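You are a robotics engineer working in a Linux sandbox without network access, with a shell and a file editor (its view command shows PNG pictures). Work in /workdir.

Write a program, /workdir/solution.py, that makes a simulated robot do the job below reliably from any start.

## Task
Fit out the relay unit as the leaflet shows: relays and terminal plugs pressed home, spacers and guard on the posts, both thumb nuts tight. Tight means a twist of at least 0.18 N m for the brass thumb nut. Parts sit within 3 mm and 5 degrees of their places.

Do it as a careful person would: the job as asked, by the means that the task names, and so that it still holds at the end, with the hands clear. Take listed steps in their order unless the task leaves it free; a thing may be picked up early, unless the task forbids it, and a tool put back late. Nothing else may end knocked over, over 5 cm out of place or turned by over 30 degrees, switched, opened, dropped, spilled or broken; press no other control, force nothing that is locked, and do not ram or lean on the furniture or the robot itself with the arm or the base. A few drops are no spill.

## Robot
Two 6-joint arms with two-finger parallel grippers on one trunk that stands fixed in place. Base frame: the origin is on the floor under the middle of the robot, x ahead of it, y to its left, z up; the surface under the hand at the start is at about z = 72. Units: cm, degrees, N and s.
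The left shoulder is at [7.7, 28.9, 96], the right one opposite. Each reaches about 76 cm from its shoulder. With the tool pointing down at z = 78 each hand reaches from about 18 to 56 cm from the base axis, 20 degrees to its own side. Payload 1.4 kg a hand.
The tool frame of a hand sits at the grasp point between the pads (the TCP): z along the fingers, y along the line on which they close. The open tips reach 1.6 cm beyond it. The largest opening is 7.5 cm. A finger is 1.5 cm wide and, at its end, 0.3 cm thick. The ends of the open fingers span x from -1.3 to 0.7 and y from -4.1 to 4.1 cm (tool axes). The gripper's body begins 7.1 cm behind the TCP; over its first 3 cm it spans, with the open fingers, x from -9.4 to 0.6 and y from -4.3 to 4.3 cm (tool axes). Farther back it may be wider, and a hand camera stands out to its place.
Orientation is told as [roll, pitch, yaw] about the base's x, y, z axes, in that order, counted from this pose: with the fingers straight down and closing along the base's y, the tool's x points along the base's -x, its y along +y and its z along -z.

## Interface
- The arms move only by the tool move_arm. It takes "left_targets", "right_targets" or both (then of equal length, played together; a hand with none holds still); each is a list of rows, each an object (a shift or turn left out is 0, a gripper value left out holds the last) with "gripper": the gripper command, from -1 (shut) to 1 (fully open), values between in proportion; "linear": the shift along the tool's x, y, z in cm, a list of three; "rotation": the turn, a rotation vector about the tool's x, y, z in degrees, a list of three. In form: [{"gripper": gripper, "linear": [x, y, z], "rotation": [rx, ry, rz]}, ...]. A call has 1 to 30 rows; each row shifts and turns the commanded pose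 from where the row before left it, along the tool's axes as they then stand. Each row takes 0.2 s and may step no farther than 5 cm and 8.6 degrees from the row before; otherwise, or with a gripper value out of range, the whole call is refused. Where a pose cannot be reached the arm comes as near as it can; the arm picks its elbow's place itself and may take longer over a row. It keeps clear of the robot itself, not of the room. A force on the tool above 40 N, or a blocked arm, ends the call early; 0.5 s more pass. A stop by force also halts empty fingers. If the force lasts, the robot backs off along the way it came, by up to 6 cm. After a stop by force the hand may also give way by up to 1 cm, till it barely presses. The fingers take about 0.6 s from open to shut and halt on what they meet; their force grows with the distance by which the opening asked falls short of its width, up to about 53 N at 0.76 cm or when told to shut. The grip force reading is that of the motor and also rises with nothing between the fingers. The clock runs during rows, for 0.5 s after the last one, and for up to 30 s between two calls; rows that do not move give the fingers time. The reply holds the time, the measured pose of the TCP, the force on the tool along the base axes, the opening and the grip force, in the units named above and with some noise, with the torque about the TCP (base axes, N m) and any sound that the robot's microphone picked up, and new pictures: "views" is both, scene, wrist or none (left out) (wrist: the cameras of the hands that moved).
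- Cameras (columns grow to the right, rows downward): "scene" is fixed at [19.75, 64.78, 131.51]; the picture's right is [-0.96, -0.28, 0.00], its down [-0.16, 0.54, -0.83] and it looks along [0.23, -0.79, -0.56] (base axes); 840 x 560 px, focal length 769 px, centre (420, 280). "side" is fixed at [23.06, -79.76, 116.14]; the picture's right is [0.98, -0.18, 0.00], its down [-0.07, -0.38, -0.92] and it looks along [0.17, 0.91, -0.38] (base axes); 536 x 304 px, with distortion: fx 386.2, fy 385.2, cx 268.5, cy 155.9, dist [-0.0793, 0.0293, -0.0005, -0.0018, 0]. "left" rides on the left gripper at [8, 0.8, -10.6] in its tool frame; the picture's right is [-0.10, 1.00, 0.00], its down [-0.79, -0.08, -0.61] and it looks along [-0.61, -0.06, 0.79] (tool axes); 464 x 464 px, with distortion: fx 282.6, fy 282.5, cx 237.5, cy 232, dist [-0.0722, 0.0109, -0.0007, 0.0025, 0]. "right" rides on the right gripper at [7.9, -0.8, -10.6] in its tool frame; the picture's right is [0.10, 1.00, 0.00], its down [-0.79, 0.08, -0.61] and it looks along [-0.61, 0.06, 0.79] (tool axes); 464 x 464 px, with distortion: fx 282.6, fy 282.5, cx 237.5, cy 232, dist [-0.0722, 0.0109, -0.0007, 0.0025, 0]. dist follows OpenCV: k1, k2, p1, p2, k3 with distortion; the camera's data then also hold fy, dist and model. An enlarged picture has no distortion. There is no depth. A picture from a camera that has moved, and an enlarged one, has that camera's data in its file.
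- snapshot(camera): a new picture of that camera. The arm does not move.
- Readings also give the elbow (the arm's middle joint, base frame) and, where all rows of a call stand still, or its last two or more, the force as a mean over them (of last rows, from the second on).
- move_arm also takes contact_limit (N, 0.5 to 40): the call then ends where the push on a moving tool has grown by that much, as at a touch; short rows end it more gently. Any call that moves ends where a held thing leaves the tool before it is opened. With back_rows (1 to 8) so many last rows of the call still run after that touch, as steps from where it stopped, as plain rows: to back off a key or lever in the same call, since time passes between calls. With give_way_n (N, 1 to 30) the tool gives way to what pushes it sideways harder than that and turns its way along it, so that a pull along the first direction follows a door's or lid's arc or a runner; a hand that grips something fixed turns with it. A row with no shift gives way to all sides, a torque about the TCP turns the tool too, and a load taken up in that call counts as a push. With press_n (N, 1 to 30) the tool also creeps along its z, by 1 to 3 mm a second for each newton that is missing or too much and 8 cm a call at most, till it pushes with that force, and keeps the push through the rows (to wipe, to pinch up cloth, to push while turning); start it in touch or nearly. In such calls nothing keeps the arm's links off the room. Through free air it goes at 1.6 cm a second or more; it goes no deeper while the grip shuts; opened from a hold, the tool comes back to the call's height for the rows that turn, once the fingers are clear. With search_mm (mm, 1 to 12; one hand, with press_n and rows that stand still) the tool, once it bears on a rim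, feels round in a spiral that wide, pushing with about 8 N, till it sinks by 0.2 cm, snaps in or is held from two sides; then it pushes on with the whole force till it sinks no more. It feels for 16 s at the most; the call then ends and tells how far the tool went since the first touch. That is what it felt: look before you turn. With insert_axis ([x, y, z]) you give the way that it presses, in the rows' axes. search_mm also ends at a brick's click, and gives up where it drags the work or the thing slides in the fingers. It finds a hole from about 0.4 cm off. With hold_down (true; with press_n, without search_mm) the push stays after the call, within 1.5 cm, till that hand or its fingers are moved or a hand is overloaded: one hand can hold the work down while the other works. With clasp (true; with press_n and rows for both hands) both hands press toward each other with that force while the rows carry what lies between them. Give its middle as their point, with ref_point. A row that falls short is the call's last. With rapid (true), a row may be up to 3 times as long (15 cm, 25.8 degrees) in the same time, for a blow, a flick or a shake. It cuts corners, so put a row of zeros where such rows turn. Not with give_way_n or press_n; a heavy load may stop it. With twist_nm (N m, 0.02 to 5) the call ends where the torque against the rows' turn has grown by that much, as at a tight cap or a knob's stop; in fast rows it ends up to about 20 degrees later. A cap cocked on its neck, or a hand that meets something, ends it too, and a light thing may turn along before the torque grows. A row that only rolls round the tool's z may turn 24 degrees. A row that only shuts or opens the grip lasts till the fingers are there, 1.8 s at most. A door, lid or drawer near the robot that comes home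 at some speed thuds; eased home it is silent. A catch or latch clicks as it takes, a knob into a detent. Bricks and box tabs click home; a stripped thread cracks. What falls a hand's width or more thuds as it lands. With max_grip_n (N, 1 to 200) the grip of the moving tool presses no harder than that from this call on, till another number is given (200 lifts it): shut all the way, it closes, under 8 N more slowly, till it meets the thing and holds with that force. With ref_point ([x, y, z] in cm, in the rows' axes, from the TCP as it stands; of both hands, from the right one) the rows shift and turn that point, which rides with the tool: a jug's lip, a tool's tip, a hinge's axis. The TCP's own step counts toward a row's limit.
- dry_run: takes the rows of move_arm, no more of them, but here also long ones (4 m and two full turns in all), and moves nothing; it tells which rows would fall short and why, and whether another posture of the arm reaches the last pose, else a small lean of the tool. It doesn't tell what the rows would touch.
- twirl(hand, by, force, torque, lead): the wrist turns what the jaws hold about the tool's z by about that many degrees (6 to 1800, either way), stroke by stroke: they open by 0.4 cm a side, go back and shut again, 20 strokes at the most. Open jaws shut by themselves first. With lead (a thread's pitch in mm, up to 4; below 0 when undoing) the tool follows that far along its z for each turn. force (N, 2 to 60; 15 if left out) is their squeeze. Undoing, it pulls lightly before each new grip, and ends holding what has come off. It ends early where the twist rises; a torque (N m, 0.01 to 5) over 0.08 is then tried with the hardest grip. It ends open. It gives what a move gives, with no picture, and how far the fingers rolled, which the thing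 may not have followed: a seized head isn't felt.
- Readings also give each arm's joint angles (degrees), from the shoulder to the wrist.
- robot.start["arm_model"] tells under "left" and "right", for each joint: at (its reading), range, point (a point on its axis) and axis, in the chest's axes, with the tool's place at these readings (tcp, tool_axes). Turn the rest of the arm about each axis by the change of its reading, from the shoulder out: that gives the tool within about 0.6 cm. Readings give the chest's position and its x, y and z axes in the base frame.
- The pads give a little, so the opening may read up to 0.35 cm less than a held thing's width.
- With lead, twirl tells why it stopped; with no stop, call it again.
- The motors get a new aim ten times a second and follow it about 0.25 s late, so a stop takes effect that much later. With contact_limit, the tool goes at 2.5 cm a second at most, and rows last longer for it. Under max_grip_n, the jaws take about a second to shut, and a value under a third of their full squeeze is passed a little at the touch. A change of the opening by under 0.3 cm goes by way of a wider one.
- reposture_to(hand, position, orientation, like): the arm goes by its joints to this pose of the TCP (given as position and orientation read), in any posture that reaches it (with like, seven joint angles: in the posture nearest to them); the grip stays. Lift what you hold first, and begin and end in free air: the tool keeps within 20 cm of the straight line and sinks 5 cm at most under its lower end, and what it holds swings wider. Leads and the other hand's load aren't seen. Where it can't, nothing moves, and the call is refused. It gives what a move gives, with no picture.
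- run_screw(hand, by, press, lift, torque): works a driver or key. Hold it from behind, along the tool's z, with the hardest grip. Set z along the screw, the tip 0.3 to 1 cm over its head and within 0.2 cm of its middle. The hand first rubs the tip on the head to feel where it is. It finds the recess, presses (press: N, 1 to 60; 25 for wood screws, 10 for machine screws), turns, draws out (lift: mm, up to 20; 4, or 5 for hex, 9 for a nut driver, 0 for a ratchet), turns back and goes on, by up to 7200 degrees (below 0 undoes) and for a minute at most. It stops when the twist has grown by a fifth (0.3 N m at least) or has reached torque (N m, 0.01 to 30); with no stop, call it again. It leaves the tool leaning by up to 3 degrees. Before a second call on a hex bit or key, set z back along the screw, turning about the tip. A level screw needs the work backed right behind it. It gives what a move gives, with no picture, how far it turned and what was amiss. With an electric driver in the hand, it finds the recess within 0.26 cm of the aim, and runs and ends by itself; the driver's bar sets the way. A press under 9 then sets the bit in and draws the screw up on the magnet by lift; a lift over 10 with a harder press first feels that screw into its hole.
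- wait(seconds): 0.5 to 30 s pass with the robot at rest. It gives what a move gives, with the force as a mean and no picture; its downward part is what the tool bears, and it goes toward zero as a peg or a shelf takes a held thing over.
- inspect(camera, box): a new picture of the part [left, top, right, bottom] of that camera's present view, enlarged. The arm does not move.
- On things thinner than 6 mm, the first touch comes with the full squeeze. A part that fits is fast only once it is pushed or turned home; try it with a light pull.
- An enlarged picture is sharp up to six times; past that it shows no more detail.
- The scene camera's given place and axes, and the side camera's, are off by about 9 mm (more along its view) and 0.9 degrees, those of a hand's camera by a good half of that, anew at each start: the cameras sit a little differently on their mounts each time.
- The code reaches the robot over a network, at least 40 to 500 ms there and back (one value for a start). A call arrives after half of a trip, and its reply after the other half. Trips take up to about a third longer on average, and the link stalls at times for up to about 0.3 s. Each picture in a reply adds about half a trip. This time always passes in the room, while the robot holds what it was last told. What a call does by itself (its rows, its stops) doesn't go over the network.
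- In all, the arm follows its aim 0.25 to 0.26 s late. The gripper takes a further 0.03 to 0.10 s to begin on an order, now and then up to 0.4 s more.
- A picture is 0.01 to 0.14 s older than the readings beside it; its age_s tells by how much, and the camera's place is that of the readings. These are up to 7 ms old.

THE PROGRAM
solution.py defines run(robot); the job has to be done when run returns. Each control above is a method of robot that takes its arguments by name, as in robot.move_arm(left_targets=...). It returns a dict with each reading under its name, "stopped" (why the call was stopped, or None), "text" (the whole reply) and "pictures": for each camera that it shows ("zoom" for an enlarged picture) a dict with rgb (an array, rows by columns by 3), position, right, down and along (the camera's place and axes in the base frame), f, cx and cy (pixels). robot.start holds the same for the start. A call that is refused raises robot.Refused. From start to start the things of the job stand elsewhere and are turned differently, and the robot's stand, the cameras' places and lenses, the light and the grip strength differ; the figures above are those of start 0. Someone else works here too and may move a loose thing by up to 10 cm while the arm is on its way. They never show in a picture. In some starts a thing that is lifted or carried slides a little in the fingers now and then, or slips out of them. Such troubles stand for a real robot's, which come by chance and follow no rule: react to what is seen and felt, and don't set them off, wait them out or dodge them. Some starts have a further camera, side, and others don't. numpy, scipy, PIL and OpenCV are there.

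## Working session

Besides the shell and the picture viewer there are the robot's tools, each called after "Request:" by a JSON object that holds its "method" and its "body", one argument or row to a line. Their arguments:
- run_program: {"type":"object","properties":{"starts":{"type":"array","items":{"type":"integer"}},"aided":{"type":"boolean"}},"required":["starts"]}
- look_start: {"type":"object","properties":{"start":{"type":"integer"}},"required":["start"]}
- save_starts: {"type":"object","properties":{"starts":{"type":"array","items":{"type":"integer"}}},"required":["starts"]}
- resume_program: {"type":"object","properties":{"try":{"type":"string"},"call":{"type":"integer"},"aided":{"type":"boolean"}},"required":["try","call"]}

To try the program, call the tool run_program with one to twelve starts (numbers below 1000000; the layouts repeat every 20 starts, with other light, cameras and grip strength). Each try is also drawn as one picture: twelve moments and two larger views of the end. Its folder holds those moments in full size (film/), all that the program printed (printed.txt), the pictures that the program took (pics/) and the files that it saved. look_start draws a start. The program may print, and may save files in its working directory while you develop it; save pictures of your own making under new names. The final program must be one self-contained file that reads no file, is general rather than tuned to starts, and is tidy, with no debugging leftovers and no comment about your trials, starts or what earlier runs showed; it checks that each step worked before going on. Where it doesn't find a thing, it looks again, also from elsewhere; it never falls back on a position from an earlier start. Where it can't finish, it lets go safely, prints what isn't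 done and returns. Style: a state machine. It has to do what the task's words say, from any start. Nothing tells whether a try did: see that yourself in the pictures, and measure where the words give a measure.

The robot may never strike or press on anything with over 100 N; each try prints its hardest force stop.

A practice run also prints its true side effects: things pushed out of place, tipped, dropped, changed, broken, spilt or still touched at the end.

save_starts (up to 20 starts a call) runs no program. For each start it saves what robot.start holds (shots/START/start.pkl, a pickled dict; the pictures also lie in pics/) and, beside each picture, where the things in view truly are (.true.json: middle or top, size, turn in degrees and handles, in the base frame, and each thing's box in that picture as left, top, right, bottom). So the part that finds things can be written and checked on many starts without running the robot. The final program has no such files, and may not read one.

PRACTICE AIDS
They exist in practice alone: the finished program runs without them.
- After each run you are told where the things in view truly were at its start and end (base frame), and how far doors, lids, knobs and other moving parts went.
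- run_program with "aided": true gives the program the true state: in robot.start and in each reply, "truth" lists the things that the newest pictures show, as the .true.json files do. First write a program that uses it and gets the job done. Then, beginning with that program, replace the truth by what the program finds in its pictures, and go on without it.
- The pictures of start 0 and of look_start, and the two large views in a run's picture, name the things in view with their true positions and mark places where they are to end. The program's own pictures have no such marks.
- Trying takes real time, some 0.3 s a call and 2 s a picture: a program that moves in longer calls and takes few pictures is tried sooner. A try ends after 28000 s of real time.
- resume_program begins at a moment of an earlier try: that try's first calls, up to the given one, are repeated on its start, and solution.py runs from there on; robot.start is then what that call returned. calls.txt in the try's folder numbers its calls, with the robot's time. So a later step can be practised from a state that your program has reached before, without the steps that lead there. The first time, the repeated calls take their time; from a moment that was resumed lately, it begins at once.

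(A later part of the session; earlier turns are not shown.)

```bash
cd /workdir; cat src/j_job.py src/g0_kinds.py src/h_plan.py
```

```text
# ------------------------------------------------------------------- the job

State = enum.Enum('State', 'PREPARE SURVEY CHOOSE EXAMINE PICK MAKE_ROOM ROUTE PUT_DOWN INSERT PRESS CHECK SCREW '
                           'RECOVER FINISH DONE')


class Job:
    """The state machine. Each state is the method of its name, and returns the next state."""

    SURVEYS = 6
    SETBACKS = 12
    PICKS = 14

    def __init__(self, robot):
        self.bench = Bench(robot)
        self.finder = Finder(self.bench)
        self.part = self.planner = self.hold = self.target = self.seat = self.setback = None
        self.leads, self.in_the_way = [], False
        self.progress()

    def progress(self):
        """Each finished step gives the next one fresh patience."""
        self.surveys = self.setbacks = self.picks = 0

    def run(self):
        state = State.PREPARE
        while state is not State.DONE:
            say('##', state.name, self.part and self.part.kind.name, 'clock %.0f' % max(arm.reply['clock'] for arm in self.bench.arms)) or mark(self, state)
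            try:
                state = getattr(self, state.name.lower())()
            except (Setback, self.bench.robot.Refused) as setback:
                say('SETBACK', repr(setback))
                self.setback, self.setbacks = setback, self.setbacks + 1
                if state is State.FINISH:
                    break
                state = State.RECOVER if self.setbacks < self.SETBACKS else State.FINISH
        self.report()

    def free_seats(self, kind):
        taken = [part.seat[:3, 3] for part in self.bench.parts if part.seat is not None and part.kind is kind]
        return [seat for seat in kind.seats if all(norm(seat[:3, 3] - place) > 1 for place in taken)]

    def next_kind(self):
        return next((kind for kind in self.bench.kinds if self.free_seats(kind)), None)

    def loose(self):
        return [part for part in self.bench.parts if part.seat is None]

    def untightened(self):
        return [part for part in self.bench.parts if part.kind.name == 'nut' and part.seat is not None and not part.fast]

    def fitted(self):
        self.bench.mount(self.part, self.seat)
        self.progress()
        return State.CHOOSE

    def set_down(self):
        """Puts away a part that the hand still holds free of the unit. Tells whether there was one."""
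        hold = self.hold
        if not (hold and hold.holding) or hold.engaged:
            return False
        hold.lift()
        hold.put_down(self.planner.parking(hold.arm, hold.grasp, hold.width))
        return True

    # -- states

    def prepare(self):
        bench, views = self.bench, []
        bench.park(bench.arms[1])
        for arm in bench.arms:
            views += bench.calibrate(arm)
        if not bench.find_leaflet(views):
            raise Setback('the leaflet is not seen')
        bench.ready = True
        self.finder.list_parts(views)
        return State.CHOOSE

    def survey(self):
        if self.surveys == self.SURVEYS:
            return State.FINISH
        views = self.finder.survey(self.surveys)
        self.surveys += 1
        self.bench.find_unit(views)
        self.leads = self.finder.leads(self.next_kind(), views) if self.next_kind() else []
        self.finder.list_parts(views)
        return State.CHOOSE

    def choose(self):
        self.in_the_way, self.hold = False, None
        if self.untightened():
            self.part = self.untightened()[0]
            return State.SCREW
        kind = self.next_kind()
        if kind is None:
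            return State.FINISH
        parts = [part for part in self.loose() if part.kind is kind]
        if not parts and self.leads:
            parts = [self.leads.pop(0)]
            self.bench.parts += parts
        if not parts:
            return State.SURVEY
        hand = (self.bench.active or self.bench.arms[0]).tool[:3, 3]
        self.part = min(parts, key=lambda part: norm(part.centre - hand) + 40 * part.troubles)
        return State.EXAMINE

    def examine(self):
        bench, part, kind = self.bench, self.part, self.part.kind
        if not self.finder.examine(part):
            bench.parts.remove(part)
            return State.CHOOSE if self.leads else State.SURVEY
        self.leads, self.seat = [], None
        rise = kind.entry / 2 if kind.snaps else kind.stop / 2
        for seat in self.free_seats(kind):
            distance, angle = kind.gap(part.T, bench.place @ seat @ shift(z=rise))
            if distance < 0.45 + rise and angle < 8:
                self.seat = seat
        part.fast = part.fast and self.seat is not None
        return self.fitted() if self.seat is not None and (part.fast or not kind.snaps) else State.PICK

    def pick(self):
        bench, part = self.bench, self.part
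        self.picks += 1
        if self.picks > self.PICKS:
            return State.FINISH
        self.planner = Planner(bench, part, [bench.place @ seat for seat in self.free_seats(part.kind)], self.in_the_way)
        choice = self.planner.first_grasp()
        if choice is None:
            return State.MAKE_ROOM
        say('  plan', choice[0].side, 'width %.1f total %.1f' % (choice[2], self.planner.total), 'tool', rotation_vector(part.T @ choice[1] @ pose(POINTING_DOWN)), 'at', part.centre)
        self.hold = Hold(bench, choice[0], part, *choice[1:])
        self.hold.take(self.planner.gap)
        return State.ROUTE if self.seat is None else State.PRESS

    def make_room(self):
        """No grasp is clear: looks at the nearest neighbour, and if that does not help, moves it."""
        part = self.part
        part.troubles += 1
        near = [other for other in self.loose() if other is not part and norm(other.centre - part.centre) < 4 + other.kind.shape.radius + part.kind.shape.radius]
        if not near or self.in_the_way:
            return State.CHOOSE
        rough = [other for other in near if other.rough]
        for other in rough:
            if not self.finder.examine(other):
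                self.bench.parts.remove(other)
        if not rough:
            self.part = min(near, key=lambda other: norm(other.centre - part.centre) + 3 * other.troubles)
            self.in_the_way, self.seat = True, None
        return State.PICK

    def route(self):
        hold = self.hold
        hold.lift()
        hold.look_in_hand()
        self.target, symmetry = self.planner.destination(hold.arm, hold.grasp, hold.width)
        if symmetry is not None:
            hold.grasp, hold.expected = symmetry @ hold.grasp, symmetry @ hold.expected
        say('  route', symmetry is not None, untwist(self.target), 'tool', rotation_vector(self.target @ hold.grasp @ pose(POINTING_DOWN)))
        return State.PUT_DOWN if symmetry is None else State.INSERT

    def put_down(self):
        self.hold.put_down(self.target)
        self.hold = None
        return State.CHOOSE if self.in_the_way else State.EXAMINE

    def insert(self):
        self.seat = inverse(self.bench.place) @ self.target
        self.hold.insert(self.seat)
        return State.CHECK

    def press(self):
        """The part stood on its seat without being home."""
        self.hold.engaged = True
        height = self.hold.measure(self.seat)[1]
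        return State.CHECK if self.hold.press_home(self.seat, min(height, self.part.kind.entry)) else State.ROUTE

    def check(self):
        self.hold.release()
        return self.fitted() if self.hold.seated(self.seat) else State.EXAMINE

    def screw(self):
        Screwing(self.bench, self.part).screw()
        self.part.fast = True
        self.progress()
        return State.CHOOSE

    def recover(self):
        """Gets the hand clear, sets down what it holds, and looks again."""
        bench, hold = self.bench, self.hold
        if not bench.ready:
            return State.PREPARE
        if self.part:
            self.part.troubles += 1
        dropped = hold and hold.shut and not hold.holding
        if not self.set_down():
            bench.back_off()
        if dropped:
            bench.parts.remove(self.part)
        self.hold = None
        lost = dropped or getattr(self.setback, 'survey', False) or self.setbacks % 3 == 0
        return State.SURVEY if lost else State.CHOOSE

    def finish(self):
        try:
            self.set_down()
        except Setback:
            self.hold.release()
        self.bench.back_off()
        for arm in self.bench.arms:
            self.bench.park(arm)
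        return State.DONE

    def report(self):
        missing = ['%d %s not fitted' % (len(self.free_seats(kind)), kind.name) for kind in self.bench.kinds if self.free_seats(kind)]
        missing += ['a nut is not tight' for _ in self.untightened()]
        print('Not done: ' + ', '.join(missing) if missing else 'The relay unit is fitted out.')


def run(robot):
    Job(robot).run()


# ------------------------------------------------------------ kinds of parts

PINCH = np.array([-0.2, 0.0, 0.9])


class Kind:
    """A kind of part: its looks, its seats on the unit, the ways to hold it and the ways it can lie.

    A part is let down onto its seat; it first meets the unit when it is still `entry` above it,
    and without being turned it comes to rest `stop` above it.
    """

    def __init__(self, name, shape, colour, seats, entry, axes, heights, rests, symmetries=(np.eye(3),)):
        self.name, self.shape, self.colour, self.entry = name, shape, colour, entry
        self.seats = [shift(*seat) for seat in seats]
        self.snaps, self.round = entry < 1, len(symmetries) > 2
        self.snug = self.snaps or name == 'spacer'
        self.stop = THREAD if name == 'nut' else 0.0
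        self.symmetries = self.turned(np.array(symmetries))
        self.hull = shape.corners[ConvexHull(shape.corners).vertices]
        self.rests = pose(np.array(rests))
        self.rests[:, :2, 3] = -(self.rests[:, :2, :3] @ shape.centre)
        self.rests[:, 2, 3] = -apply(self.rests, self.hull)[..., 2].min(1)
        self.grasps, self.widths, self.grasp_costs = self.list_grasps(axes, heights)

    def turned(self, R):
        """Turns of the part about its centre, in its own frame."""
        return pose(R, self.shape.centre - R @ self.shape.centre)

    def lying(self, step):
        """The ways to lie on level ground at the origin, at yaws that many degrees apart."""
        return np.concatenate([turn(EZ, yaw) @ self.rests for yaw in range(0, 360, step)])

    def gap(self, A, B):
        """Distance and angle between two poses of the part, but for what symmetry makes the same."""
        centre = self.shape.centre
        if self.round:
            angle = angle_between(A[:3, 2], (B @ self.symmetries)[:, :3, 2]).min()
        else:
            angle = gap(A, B @ self.symmetries)[1].min()
        return norm(apply(A, centre) - apply(B, centre)), angle

    def list_grasps(self, axes, heights):
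        """Tool poses in the part's frame that close along one of the axes, from all directions round it."""
        grasps, widths, costs = [], [], []
        for axis in axes:
            along = rotation(np.outer(np.arange(0, 360, 10), axis)) @ (EX if abs(axis[2]) > 0.5 else EZ)
            R = np.stack([np.cross(axis, along), axis + 0 * along, along], -1)
            for rank, height in enumerate(heights[:1] if abs(axis[2]) > 0.5 else heights):
                centre = self.shape.centre if abs(axis[2]) > 0.5 else EZ * height
                for back in (0, 0.3, 0.6):
                    grasps.append(pose(R, centre - R @ (PINCH + EZ * back)))
                    widths += [np.ptp(self.hull @ axis)] * len(R)
                    costs += [0.15 * rank ** 2 + 2 * back ** 2] * len(R)
        return np.concatenate(grasps), np.array(widths), np.array(costs)


class Part:
    """One part: where it was last seen, and its seat in the unit's frame once it is fitted."""

    def __init__(self, kind, T):
        self.kind, self.T, self.seat = kind, T, None
        self.rough, self.fast, self.troubles = True, False, 0

    @property
    def centre(self):
        return apply(self.T, self.kind.shape.centre)

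    @property
    def corners(self):
        return apply(self.T, self.kind.hull)

    def outline(self, margin):
        return self.corners + margin * unit(self.corners - self.centre)


def list_kinds():
    """The kinds in the order in which the leaflet fits them."""
    over = rotation(EX * 180)
    faces = [np.eye(3), rotation(EY * 90), over, rotation(EY * -90), rotation(EX * 90), rotation(EX * -90)]
    flat, radial = [EX, -EX, EY, -EY], list(rotation(np.outer(np.arange(0, 360, 30), EZ)) @ EY)
    any_yaw = rotation(np.outer(np.arange(0, 360, 15), EZ))

    def on_posts(z):
        return [(POST_X, y, z) for y in POST_YS], POST_Z - z

    sockets = [(SOCKET_X, y, SOCKET_Z) for y in SOCKET_YS]
    kinds = [Kind('relay', relay_shape(), 'yellow', sockets, 0.7, flat, (2.5, 2.0, 1.3, 0.6), faces)]
    kinds += [Kind(colour + ' plug', plug_shape(colour), colour, [(HEADER_X, y, 0)], HEADER_Z, flat + [EZ, -EZ], (1.2, 0.7), faces)
              for colour, (y, _) in HEADERS.items()]
    return kinds + [
        Kind('spacer', spacer_shape(), 'pale', *on_posts(0), radial, (3.9, 1.0), faces[:2], np.r_[any_yaw, any_yaw @ over]),
        Kind('guard', guard_shape(), 'metal', [(POST_X, 0, SPACER_HEIGHT)], POST_Z - SPACER_HEIGHT, flat[:2], (-0.1,),
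             faces[:1], any_yaw[::12]),
        Kind('nut', nut_shape(), 'brass', *on_posts(SPACER_HEIGHT + GUARD_THICKNESS), radial, (0.95,), faces[:3], any_yaw)]


# ------------------------------------------------------------------ planning

class Planner:
    """Chooses the arm and the grasp for a part, and the put-downs that turn it till it can be fitted."""

    GAP, NARROW_GAP = 0.9, 0.55
    LIFT = 3.0
    PUT_DOWN = 4.0

    def __init__(self, bench, part, seats, aside=False):
        self.bench, self.part, self.kind, self.aside = bench, part, part.kind, aside
        self.space = bench.space(part)
        self.seats = np.concatenate([seat @ self.kind.symmetries for seat in seats])
        self.stations = self.values = None
        self.gap = self.GAP

    def cost(self, arm, poses, grasps, widths, least=0.1, gap=GAP, seating=False):
        """How awkward it is to hold the part at each pose with each grasp, the fingers open by a gap and that clear."""
        lift = self.kind.entry + 1.5 if seating else self.LIFT
        down = -np.einsum('pj,gj->pg', poses[:, 2, :3], grasps[:, :3, 2])
        level = abs(np.einsum('pj,gj->pg', poses[:, 2, :3], grasps[:, :3, 1]))
        p, g = np.nonzero((down > 0.45) & (level < 0.7))
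        tools = poses[p] @ grasps[g]
        room = np.minimum(arm.reach(tools), arm.reach(shift(z=lift) @ tools))
        room[arm.calibration.in_base(tools[:, :3, 3])[:, 1] * arm.sign < -17] = 0
        p, g, tools, room = (a[room > 2.5] for a in (p, g, tools, room))
        clear = np.zeros(len(p))
        for width in np.unique(widths[g].round(1)):
            same = np.flatnonzero(widths[g].round(1) == width)
            for batch in np.array_split(same, len(same) // 500 + 1):
                clear[batch] = np.minimum(*(self.space.clearance(arm, tools[batch], width + wider) for wider in (0, gap)))
        lean = np.arcsin(tools[:, 2, 0]) / RAD
        sight = apply(tools, np.linspace(PINCH, arm.calibration.mount[:3, 3], 14)[4:])
        blind = np.maximum(1 - self.space.distance(sight).min(-1), 0)
        cramped = 0.05 / (np.maximum(clear, 0.1) ** 2 + 0.01) + 25 * np.maximum(0.1 - clear, 0)
        costs = np.full(down.shape, np.inf)
        costs[p, g] = np.where(clear < least, np.inf, 8 / room + cramped + 3 * level[p, g] ** 2
                               + (((lean + 18) / 20) ** 2 + (np.maximum(abs(lean) - 32, 0) / 7) ** 2 + 2 * blind
                                  if seating else ((lean + 10) / 40) ** 2 + blind))
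        return costs

    def spots(self):
        """The clearest places on the board within each arm's easy reach."""
        x0, x1, y0, y1 = BOARD
        grid = np.array([(x, y, BOARD_Z) for x in np.arange(x0 + 3, x1 - 3, 1.0) for y in np.arange(y0 + 3, y1 - 3, 1.0)])
        free = np.minimum(self.space.floor_room(grid), 8)
        reaches = [abs(norm(arm.outward(grid)) - 40) for arm in self.bench.arms]
        merits = [free - 0.15 * reach for reach in reaches + [np.maximum(*reaches)]]
        return np.unique([grid[np.where(free > 2.5, merit, merit - 20).argmax()] for merit in merits], axis=0)

    def explore(self):
        """Finds, for every way to put the part down, the cost of fitting it from there."""
        kind, arms = self.kind, self.bench.arms
        self.stations = np.concatenate([pose(p=spot) @ kind.lying(30) for spot in self.spots()])
        self.holding = np.hstack([self.cost(arm, self.stations, kind.grasps, kind.widths) for arm in arms])
        self.values = np.full(len(self.stations), np.inf)
        for _ in range(3):
            self.values = (self.holding + self.onward()).min(1) + self.PUT_DOWN

    def onward(self):
        """For each arm's grasps, the cost of the rest of the way."""
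        if self.values is None:
            return self.direct + np.tile(self.kind.grasp_costs, 2)
        return np.minimum(self.direct, (self.holding + self.values[:, None]).min(0)) + np.tile(self.kind.grasp_costs, 2)

    def first_grasp(self):
        """The arm, the grasp and its width to pick the part up with; None where there is no way."""
        kind, arms = self.kind, self.bench.arms
        self.direct = np.hstack([self.cost(arm, self.seats, kind.grasps, kind.widths, seating=True).min(0) for arm in arms])
        for least, self.gap in ((0.1, self.GAP), (0.0, self.NARROW_GAP), (-0.25, self.NARROW_GAP))[:1 + self.part.troubles]:
            here = np.hstack([self.cost(arm, self.part.T[None], kind.grasps, kind.widths, least, self.gap)[0] for arm in arms])
            if np.isfinite(here.min()):
                break
        if self.aside or (here + self.onward()).min() >= here.min() + self.direct.min() + self.PUT_DOWN + 2:
            self.explore()
        total = here + (self.holding.min(0) + np.tile(kind.grasp_costs, 2) if self.aside else self.onward())
        total += np.random.default_rng(self.part.troubles).random(len(total)) * min(self.part.troubles, 3)
        side, g = divmod(total.argmin(), len(kind.grasps))
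        self.total = total.min()
        return (arms[side], kind.grasps[g], kind.widths[g]) if np.isfinite(self.total) else None

    def parking_costs(self, arm, grasp, width):
        if self.values is None:
            self.explore()
        return self.cost(arm, self.stations, grasp[None], np.array([width]), 0.0)[:, 0] + np.minimum(self.values, 100)

    def parking(self, arm, grasp, width):
        """The best way to put the part down in this grasp; failing any, it goes down as it is held."""
        costs = self.parking_costs(arm, grasp, width)
        if np.isfinite(costs.min()):
            return self.stations[costs.argmin()]
        held = pose(arm.tool[:3, :3] @ grasp[:3, :3].T)
        poses = pose(p=self.spots() - apply(held, self.kind.hull)[:, 2].min() * EZ) @ held
        return poses[arm.reach(poses @ grasp).argmax()]

    def destination(self, arm, grasp, width):
        """Where to take the part in this grasp. For a seat, also the symmetry by which the part will lie turned on it."""
        costs = self.cost(arm, self.seats, grasp[None], np.array([width]), -0.02, seating=True)[:, 0]
        if self.aside or np.isinf(costs.min()) or (costs.min() > self.direct.min() + 2 * self.PUT_DOWN
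                                                   and costs.min() > self.parking_costs(arm, grasp, width).min()):
            return self.parking(arm, grasp, width), None
        seat, symmetry = divmod(costs.argmin(), len(self.kind.symmetries))
        return self.seats[seat * len(self.kind.symmetries)], self.kind.symmetries[symmetry]
```

```bash
cd /workdir; cat src/g1_bench.py src/f_space.py src/a_geometry.py
```

```text
# ----------------------------------------------------------------- the bench

class Bench:
    """The arms and what is known of the things on the table."""

    POSTS = [circle(POST_X, y, POST_Z, 0.25, 8) for y in POST_YS]
    PEGS = [box_corners(0.7, 1.3, y - 0.3, y + 0.3, BOARD_Z, 1.5) for y in (11.45, 16.45)]
    GUARD_RESTS = [box_corners(-14.8, -7.8, y - 0.45, y + 0.45, BOARD_Z, 0.15) for y in (-13.5, -20.5)]

    def __init__(self, robot):
        self.robot = robot
        self.arms = [Arm(robot, 'right'), Arm(robot, 'left')]
        self.kinds = list_kinds()
        self.fixture, self.unit, self.panel = unit_shape(board=True), unit_shape(), leaflet_shape()
        self.place, self.leaflet = np.eye(4), shift(7, -3, TABLE_Z)
        self.parts = []
        self.active, self.ready = None, False

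    def space(self, without=None):
        solids = [box_corners(*BOARD, TABLE_Z, BOARD_Z)] + self.PEGS + self.GUARD_RESTS
        solids += [apply(self.place, corners) for corners in [corners for corners, _ in self.unit.solids] + self.POSTS]
        return Space(solids + [part.outline(0.5 * part.rough) for part in self.parts if part is not without], self.leaflet)

    def obstruct(self, view, without=None, unit_too=True):
        """Marks in a picture what the known things hide."""
        view.obstruct(self.panel, self.leaflet)
        view.discount_background(self.leaflet)
        if unit_too:
            view.obstruct(self.unit, self.place)
        for part in self.parts:
            if part is not without:
                view.obstruct(part.kind.shape, part.T)
        return view

    def mount(self, part, seat):
        """Notes that a part is fitted; one that has no play counts to the unit's shape from now on."""
        part.seat, part.T = seat, self.place @ seat
        if part.kind.snug:
            self.unit = Shape().include(self.unit, np.eye(4)).include(part.kind.shape, seat, 0.5).finish()

    def move_unit(self, place):
        """Notes that the unit has slid on the board, with all that is fitted to it."""
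        self.place = pose(p=place[:3, 3] * (1, 1, 0)) @ turn(EZ, rotation_vector(place)[2])
        for part in self.parts:
            if part.seat is not None:
                part.T = self.place @ part.seat

    # -- moving about

    def park(self, arm):
        rest = arm.kinematics.joints(tool_pose((27, 43 * arm.sign, 100), -arm.sign * 5))
        if abs(arm.q - rest).max() > 3:
            self.travel(arm, arm.calibration.tool(rest), arm.OPEN)
        if self.active is arm:
            self.active = None

    def back_off(self):
        """Loosens the working hand's grip and lifts it straight up."""
        arm = self.active
        if arm:
            arm.relax()
            arm.grip(arm.width + 0.9)
            poses = pose(p=np.outer(np.arange(0, 8, 0.5), EZ)) @ arm.tool
            merit = np.minimum(self.space().clearance(arm, poses, arm.OPEN), 2.5) + np.minimum(arm.reach(poses), 0)
            arm.move(poses[merit.argmax()])

    def use(self, arm):
        """Only one arm is over the table at a time."""
        if self.active not in (arm, None):
            self.park(self.active)
        self.active = arm

    def travel(self, arm, goal, opening=None, load=None, space=None):
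        """Takes the tool to a pose in free air, over everything on the way. A load is given as points in the tool frame."""
        space = space or self.space()
        start, end = arm.goal, arm.calibration.joints(goal)
        best = None
        for lift in (0, 3, 6, 10, 15, 22):
            raised = [np.clip(q + np.array([0, lift, 0, lift, 0, 0]), arm.kinematics.low, arm.kinematics.high - 2)
                      for q in (start, end)]
            stops = [start] + raised * (lift > 0) + [end]
            path = np.concatenate([arm.joint_way(a, b, 1.0) for a, b in zip(stops, stops[1:])])
            tools = arm.calibration.tool(path)
            room = space.clearance(arm, tools, max(arm.width, opening or 0))
            if load is not None:
                room = np.minimum(room, space.distance(apply(tools, load)).min(-1))
            away = np.minimum(*(norm(tools[:, :3, 3] - T[:3, 3]) for T in (arm.tool, goal)))
            margin = (room - np.minimum(0.1 + 0.25 * away, 2.0)).min()
            if best is None or margin > best[0] + 0.05:
                best = margin, stops
            if margin > 0:
                break
        path = np.concatenate([arm.joint_way(a, b) for a, b in zip(best[1], best[1][1:])])
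        path = np.r_[path[:-1], np.linspace(np.r_[[start], path][-2], end, 4)[1:]]
        if not arm.follow(path, opening, 0.8):
            raise Setback('the %s arm was held up on its way' % arm.side)

    def viewpoint(self, arm, point, distance, yaw=None, lean=0.0, space=None):
        """A reachable tool pose that has the point in the clear part of the picture, and how far it is off the wish."""
        space = space or self.space()
        bearing = arm.bearing(point)
        wished = bearing / 2 if yaw is None else yaw
        yaws, leans, far = (a.ravel() for a in np.meshgrid(bearing + np.arange(-105, 106, 15.0), np.arange(-20, 46, 5.0),
                                                           distance * np.array([1, 0.85, 1.2])))
        tools = pose(rotation(np.outer(yaws, EZ)) @ rotation(np.outer(leans, -EY)) @ POINTING_DOWN)
        sight = apply(arm.calibration.mount, np.outer(far, unit((0, -0.27, 1))))
        tools[:, :3, 3] = point - (tools[:, :3, :3] @ sight[..., None])[..., 0]
        cost = abs((yaws - wished + 180) % 360 - 180) / 30 + abs(leans - lean) / 10 + abs(far / distance - 1) * 6
        order = np.argsort(cost)
        order = order[arm.reach(tools[order]) > 4][:150]
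        if len(order):
            order = order[space.clearance(arm, tools[order], arm.OPEN, 3) > 1.8]
        return (tools[order[0]], cost[order[0]]) if len(order) else (None, np.inf)

    # -- finding the unit

    def sight_unit(self, arm, view, start=None):
        """Fits the unit in a picture and improves the arm's calibration with it."""
        twists = arm.calibration.doubt(arm.q)
        if start is None:
            fit = refit(self.fixture, [view], np.eye(4), twists)
        else:
            fit = Fit(self.fixture, [view], start, np.eye(4), twists, (12, 8, 5, 3, 2.5))
        if fit.support < 0.45 or fit.match < 0.4 or fit.seen < 60:
            return None
        view.T = inverse(fit.T) @ view.T
        arm.calibration.add(arm.q, view.T, fit.information)
        return fit

    def search_unit(self, arm, view):
        """Finds the unit in a picture without knowing where it stands."""
        grid = pose(p=[(x, y, 0) for x in np.arange(-15, 16, 1.5) for y in np.arange(-18, 19, 1.5)])
        starts = grid[np.argsort(-colour_match(self.fixture, [view], grid, 500)[0])[:4]]
        twists = [spread(T, view.T[:3, 3], np.eye(3), (1.5, 1.5, 1.0), (2.5, 2.5, 3)) for T in starts]
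        poses, merits = anneal(self.fixture, [view], starts, twists, 9, 90, 600)
        return self.sight_unit(arm, view, poses[merits.argmax()])

    def calibrate(self, arm):
        """Looks at the unit from above and from close by. Returns the pictures from above."""
        self.use(arm)
        for x, y, z, yaw in ((39, 10, 95, -15), (34, 0, 98, -20), (42, 20, 92, -45), (34, 20, 98, 0)):
            arm.follow(arm.joint_way(arm.goal, arm.kinematics.joints(tool_pose((x, y * arm.sign, z), yaw * arm.sign))), arm.OPEN)
            view = arm.look()
            if self.search_unit(arm, view):
                break
        else:
            raise Setback('the unit is not seen')
        views = [view]
        for x, y, distance, yaw, lean in ((-11, 6, 32, -20, -5), (-9, 17, 32, 0, -5), (3, 15, 30, -10, 5), (0, 0, 22, -60, 10),
                                          (0, 0, 19, 0, 30), (0, 0, 22, 30, 20)):
            tool, _ = self.viewpoint(arm, np.array([x, y * arm.sign, 0.0]), distance, yaw * arm.sign, lean)
            if tool is not None:
                self.travel(arm, tool)
                views.append(arm.look())
                self.sight_unit(arm, views[-1])
        if not arm.find_mount(views):
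            raise Setback('the fingers are not seen')
        return views

    def find_unit(self, views):
        """Checks that the unit stands where it did, and looks for it all over the board where it does not."""
        def fit_at(T):
            fits = [refit(self.unit, [view], T, np.diag([0.5, 0.5, 0.2, 0.4, 0.4, 3]))
                    for view in views if view.shows(apply(inverse(view.T), T[:3, 3]), 60)[1]]
            return max(fits, key=lambda fit: fit.support, default=None)

        fit = fit_at(self.place)
        if fit is None or fit.support < 0.5:
            grid = pose(p=[(x, y, 0) for x in np.arange(-14, 8, 1.5) for y in np.arange(-14, 15, 1.5)])
            grid = np.concatenate([grid @ turn(EZ, yaw) for yaw in range(-60, 61, 10)])
            fit = fit_at(grid[colour_match(self.unit, views, grid, 150)[0].argmax()])
        say('  find unit', fit and (untwist(fit.T), fit.support))
        if fit and fit.support > 0.5 and (np.array(gap(fit.T, self.place)) > (0.8, 2)).any():
            self.move_unit(fit.T)

    def find_leaflet(self, views):
        grid = pose(p=[(x, y, TABLE_Z) for x in np.arange(7, 15, 0.7) for y in np.arange(-12, 6, 0.7)])
        grid = np.concatenate([grid @ turn(EZ, yaw) for yaw in (-3, -1, 1, 3)])
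        explained, covered, _ = colour_match(self.panel, views, grid)
        start = grid[(explained / (covered + 0.1 * covered.mean())).argmax()]
        fit = Fit(self.panel, views, start, start, np.diag([0.6, 0.6, 0.02, 0.1, 0.3, 2.5]), (9, 6, 4, 3))
        if fit.support > 0.4:
            self.leaflet = fit.T
        say('leaflet', untwist(fit.T), 'sup %.2f match %.2f' % (fit.support, fit.match))
        return fit.support > 0.4


# ---------------------------------------------------------------- free space

def hand_balls():
    """Balls that fill the hand, as centres in the tool frame, radii, and the side each moves to as it opens."""
    levels = np.array([1.55, 1.15, 0.7, 0.2, -0.4, -1.1, -2.0, -3.0, -4.1, -5.2, -6.5])
    backs = np.interp(-levels, (-1.6, 3.5, 4.6, 5.2), (-0.55, -5.3, -7.0, -9.5))
    outers = np.interp(-levels, (-1.6, 1.1, 4.5, 5.3), (0.27, 0.76, 2.15, 2.4))
    balls = []
    for z, back, outer in zip(levels, backs, outers):
        spacing = np.interp(-z, (-1.6, 1.0, 5.0), (0.4, 0.6, 1.3))
        for x in np.linspace(back, 0.58, int((0.58 - back) / spacing) + 2):
            for y in np.linspace(0, outer, int(outer / spacing + 1.4)) if z < 0.5 else (outer - 0.05,):
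                balls += [(x, side * y, z, np.interp(-z, (-1.0, 2.0, 5.0), (0.03, 0.15, 0.45)), side) for side in (-1, 1)]
    balls += [(x, y, -7.3, 1.0, 0) for x in np.linspace(-9, 0, 6) for y in np.linspace(-4, 4, 6)]
    balls += [(x, y, -12.4, 1.6 if x > 7 else 0.8, 0) for x in (2, 4, 6, 8.2) for y in (-1.2, 1.2)]
    balls += [(x, y, z, 1.0, 0) for x, y, _ in circle(-4.4, 0, 0, 3, 8) for z in (-11, -15)]
    balls = np.array(balls)
    return balls[:, :3], balls[:, 3], balls[:, 4]


HAND_CENTRES, HAND_RADII, HAND_SIDES = hand_balls()


def hand_points(opening):
    return HAND_CENTRES + np.outer(HAND_SIDES, EY) * opening / 2


def box_corners(x0, x1, y0, y1, z0, z1):
    return np.r_[rectangle(x0, x1, y0, y1, z0), rectangle(x0, x1, y0, y1, z1)]


class Space:
    """Distances to whatever stands on the table, and to the leaflet."""

    CELL = 0.15
    LOW = np.array([-27.0, -39.0, TABLE_Z])
    SIZE = np.array([320, 480, 84])

    def __init__(self, solids, leaflet):
        self.from_work = inverse(leaflet)
        levels = np.zeros(self.SIZE[:2], np.uint8)
        for corners in sorted(solids, key=lambda corners: corners[:, 2].max()):
            cells = (corners - self.LOW) / self.CELL
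            outline = cv2.convexHull(np.round(cells[:, 1::-1] * 16).astype(np.int32))
            cv2.fillConvexPoly(levels, outline, round(max(cells[:, 2].max(), 0)), shift=4)
        self.heights = levels * self.CELL + TABLE_Z
        self.squares = np.full(np.roll(self.SIZE, 1), 255, np.uint8)
        done = 0
        for top in np.unique(levels):
            flat = cv2.distanceTransform((levels < top).astype(np.uint8), cv2.DIST_L2, 5)
            flat = np.minimum(np.maximum(flat - 0.3, 0) ** 2, 255).astype(np.uint8)
            for z in range(done, min(int(top) + 16, self.SIZE[2])):
                cv2.min(self.squares[z], cv2.add(flat, max(z - int(top), 0) ** 2), self.squares[z])
            done = int(top) + 1

    def cells(self, points):
        return np.moveaxis(np.clip((points - self.LOW) / self.CELL + 0.5, 0, self.SIZE - 1).astype(int), -1, 0)

    def ground(self, points):
        x, y, _ = self.cells(points)
        return self.heights[x, y]

    def floor_room(self, points):
        """The level distance to the nearest thing that stands higher than the board."""
        x, y, _ = self.cells(points)
        return cv2.distanceTransform((self.heights < BOARD_Z + 0.25).astype(np.uint8), cv2.DIST_L2, 5)[x, y] * self.CELL

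    def from_leaflet(self, points):
        x, y, z = np.moveaxis(apply(self.from_work, points), -1, 0)
        run, _, rise = unit(LEAFLET_TOP)
        return np.maximum(np.maximum(run * z - rise * x, abs(y) - LEAFLET_WIDTH / 2), z - LEAFLET_TOP[2]) - 0.4

    def distance(self, points):
        """The distance to the nearest thing; inside one, the depth under its top, as a negative number."""
        x, y, z = self.cells(points)
        squares = self.squares[z, x, y]
        outside = np.where(squares == 255, 9, np.sqrt(squares.astype(np.float32)) * self.CELL)
        return np.minimum(np.where(squares == 0, np.minimum(points[..., 2] - self.heights[x, y], 0), outside),
                          self.from_leaflet(points))

    def clearance(self, arm, tools, opening, every=1):
        """The least gap between the hand and anything else, for each tool pose."""
        balls = hand_points(opening)[::every]
        read, joints, axes = arm.kinematics.chain(arm.calibration.joints(tools))
        x, y, z = np.moveaxis(apply(read, balls), -1, 0)
        trunk = np.maximum(x - np.interp(z, (88, 92), (17.2, 15.9)), abs(y) - 42)
        motor = apply(arm.calibration.frame(arm.calibration.x), joints[..., 4, :] + 7 * axes[..., 4, :])
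        return np.minimum((np.minimum(self.distance(apply(tools, balls)), trunk) - HAND_RADII[::every]).min(-1),
                          self.from_leaflet(motor) - 3.5)
import enum

import cv2
import numpy as np
from scipy.spatial import ConvexHull
from scipy.spatial.transform import Rotation

cv2.setNumThreads(1)

# ------------------------------------------------------------------ geometry
# Lengths are in cm and angles in degrees. A pose is a 4 x 4 matrix; most helpers take stacks of them.

EX, EY, EZ = np.eye(3)
RAD = np.pi / 180
POINTING_DOWN = np.diag([-1.0, 1.0, -1.0])


def norm(v):
    return np.linalg.norm(v, axis=-1)


def unit(v):
    v = np.asarray(v, float)
    return v / np.maximum(norm(v), 1e-12)[..., None]


def rotation(vector):
    vector = np.asarray(vector, float)
    return Rotation.from_rotvec(vector.reshape(-1, 3) * RAD).as_matrix().reshape(vector.shape[:-1] + (3, 3))


def rotation_vector(T):
    R = T[..., :3, :3]
    return Rotation.from_matrix(R.reshape(-1, 3, 3)).as_rotvec().reshape(R.shape[:-1]) / RAD


def pose(R=np.eye(3), p=(0.0, 0.0, 0.0)):
    R, p = np.asarray(R, float), np.asarray(p, float)
    T = np.zeros(np.broadcast_shapes(R.shape[:-2], p.shape[:-1]) + (4, 4))
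    T[..., :3, :3], T[..., :3, 3], T[..., 3, 3] = R, p, 1
    return T


def shift(x=0.0, y=0.0, z=0.0):
    return pose(p=(x, y, z))


def turn(axis, angle):
    return pose(rotation(np.multiply.outer(angle, axis)))


def inverse(T):
    R = np.swapaxes(T[..., :3, :3], -1, -2)
    return pose(R, -(R @ T[..., :3, 3:])[..., 0])


def apply(T, points):
    moved = np.asarray(points) @ np.swapaxes(T[..., :3, :3], -1, -2)
    return moved + (T[..., None, :3, 3] if T.ndim > 2 else T[:3, 3])


def twist(x):
    x = np.asarray(x, float)
    return pose(rotation(x[..., 3:]), x[..., :3])


def untwist(T):
    return np.concatenate([T[..., :3, 3], rotation_vector(T)], -1)


def inverse_twists(T):
    """The matrix that turns small twists in the outer frame into twists in the frame of T."""
    R = T[:3, :3].T
    return np.block([[R, R @ np.cross(T[:3, 3], np.eye(3)) * RAD], [np.zeros((3, 3)), R]])


def gap(A, B):
    """Distance and angle between two poses."""
    x = untwist(inverse(A) @ B)
    return norm(x[..., :3]), norm(x[..., 3:])


def between(A, B, count):
    """Poses along the straight way from A to B, without A."""
    return A @ twist(np.outer(np.arange(1, count + 1) / count, untwist(inverse(A) @ B)))


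def angle_between(a, b):
    return np.arccos(np.clip((unit(a) * unit(b)).sum(-1), -1, 1)) / RAD


def swing(a, b):
    """The smallest rotation that takes direction a to direction b."""
    return rotation(unit(np.cross(a, b)) * angle_between(a, b)[..., None])


def tool_pose(position, yaw=0.0, lean=0.0):
    """A tool that points down, leans toward its camera and is turned about the vertical."""
    return pose(rotation(EZ * yaw) @ rotation(-EY * lean) @ POINTING_DOWN, position)
```

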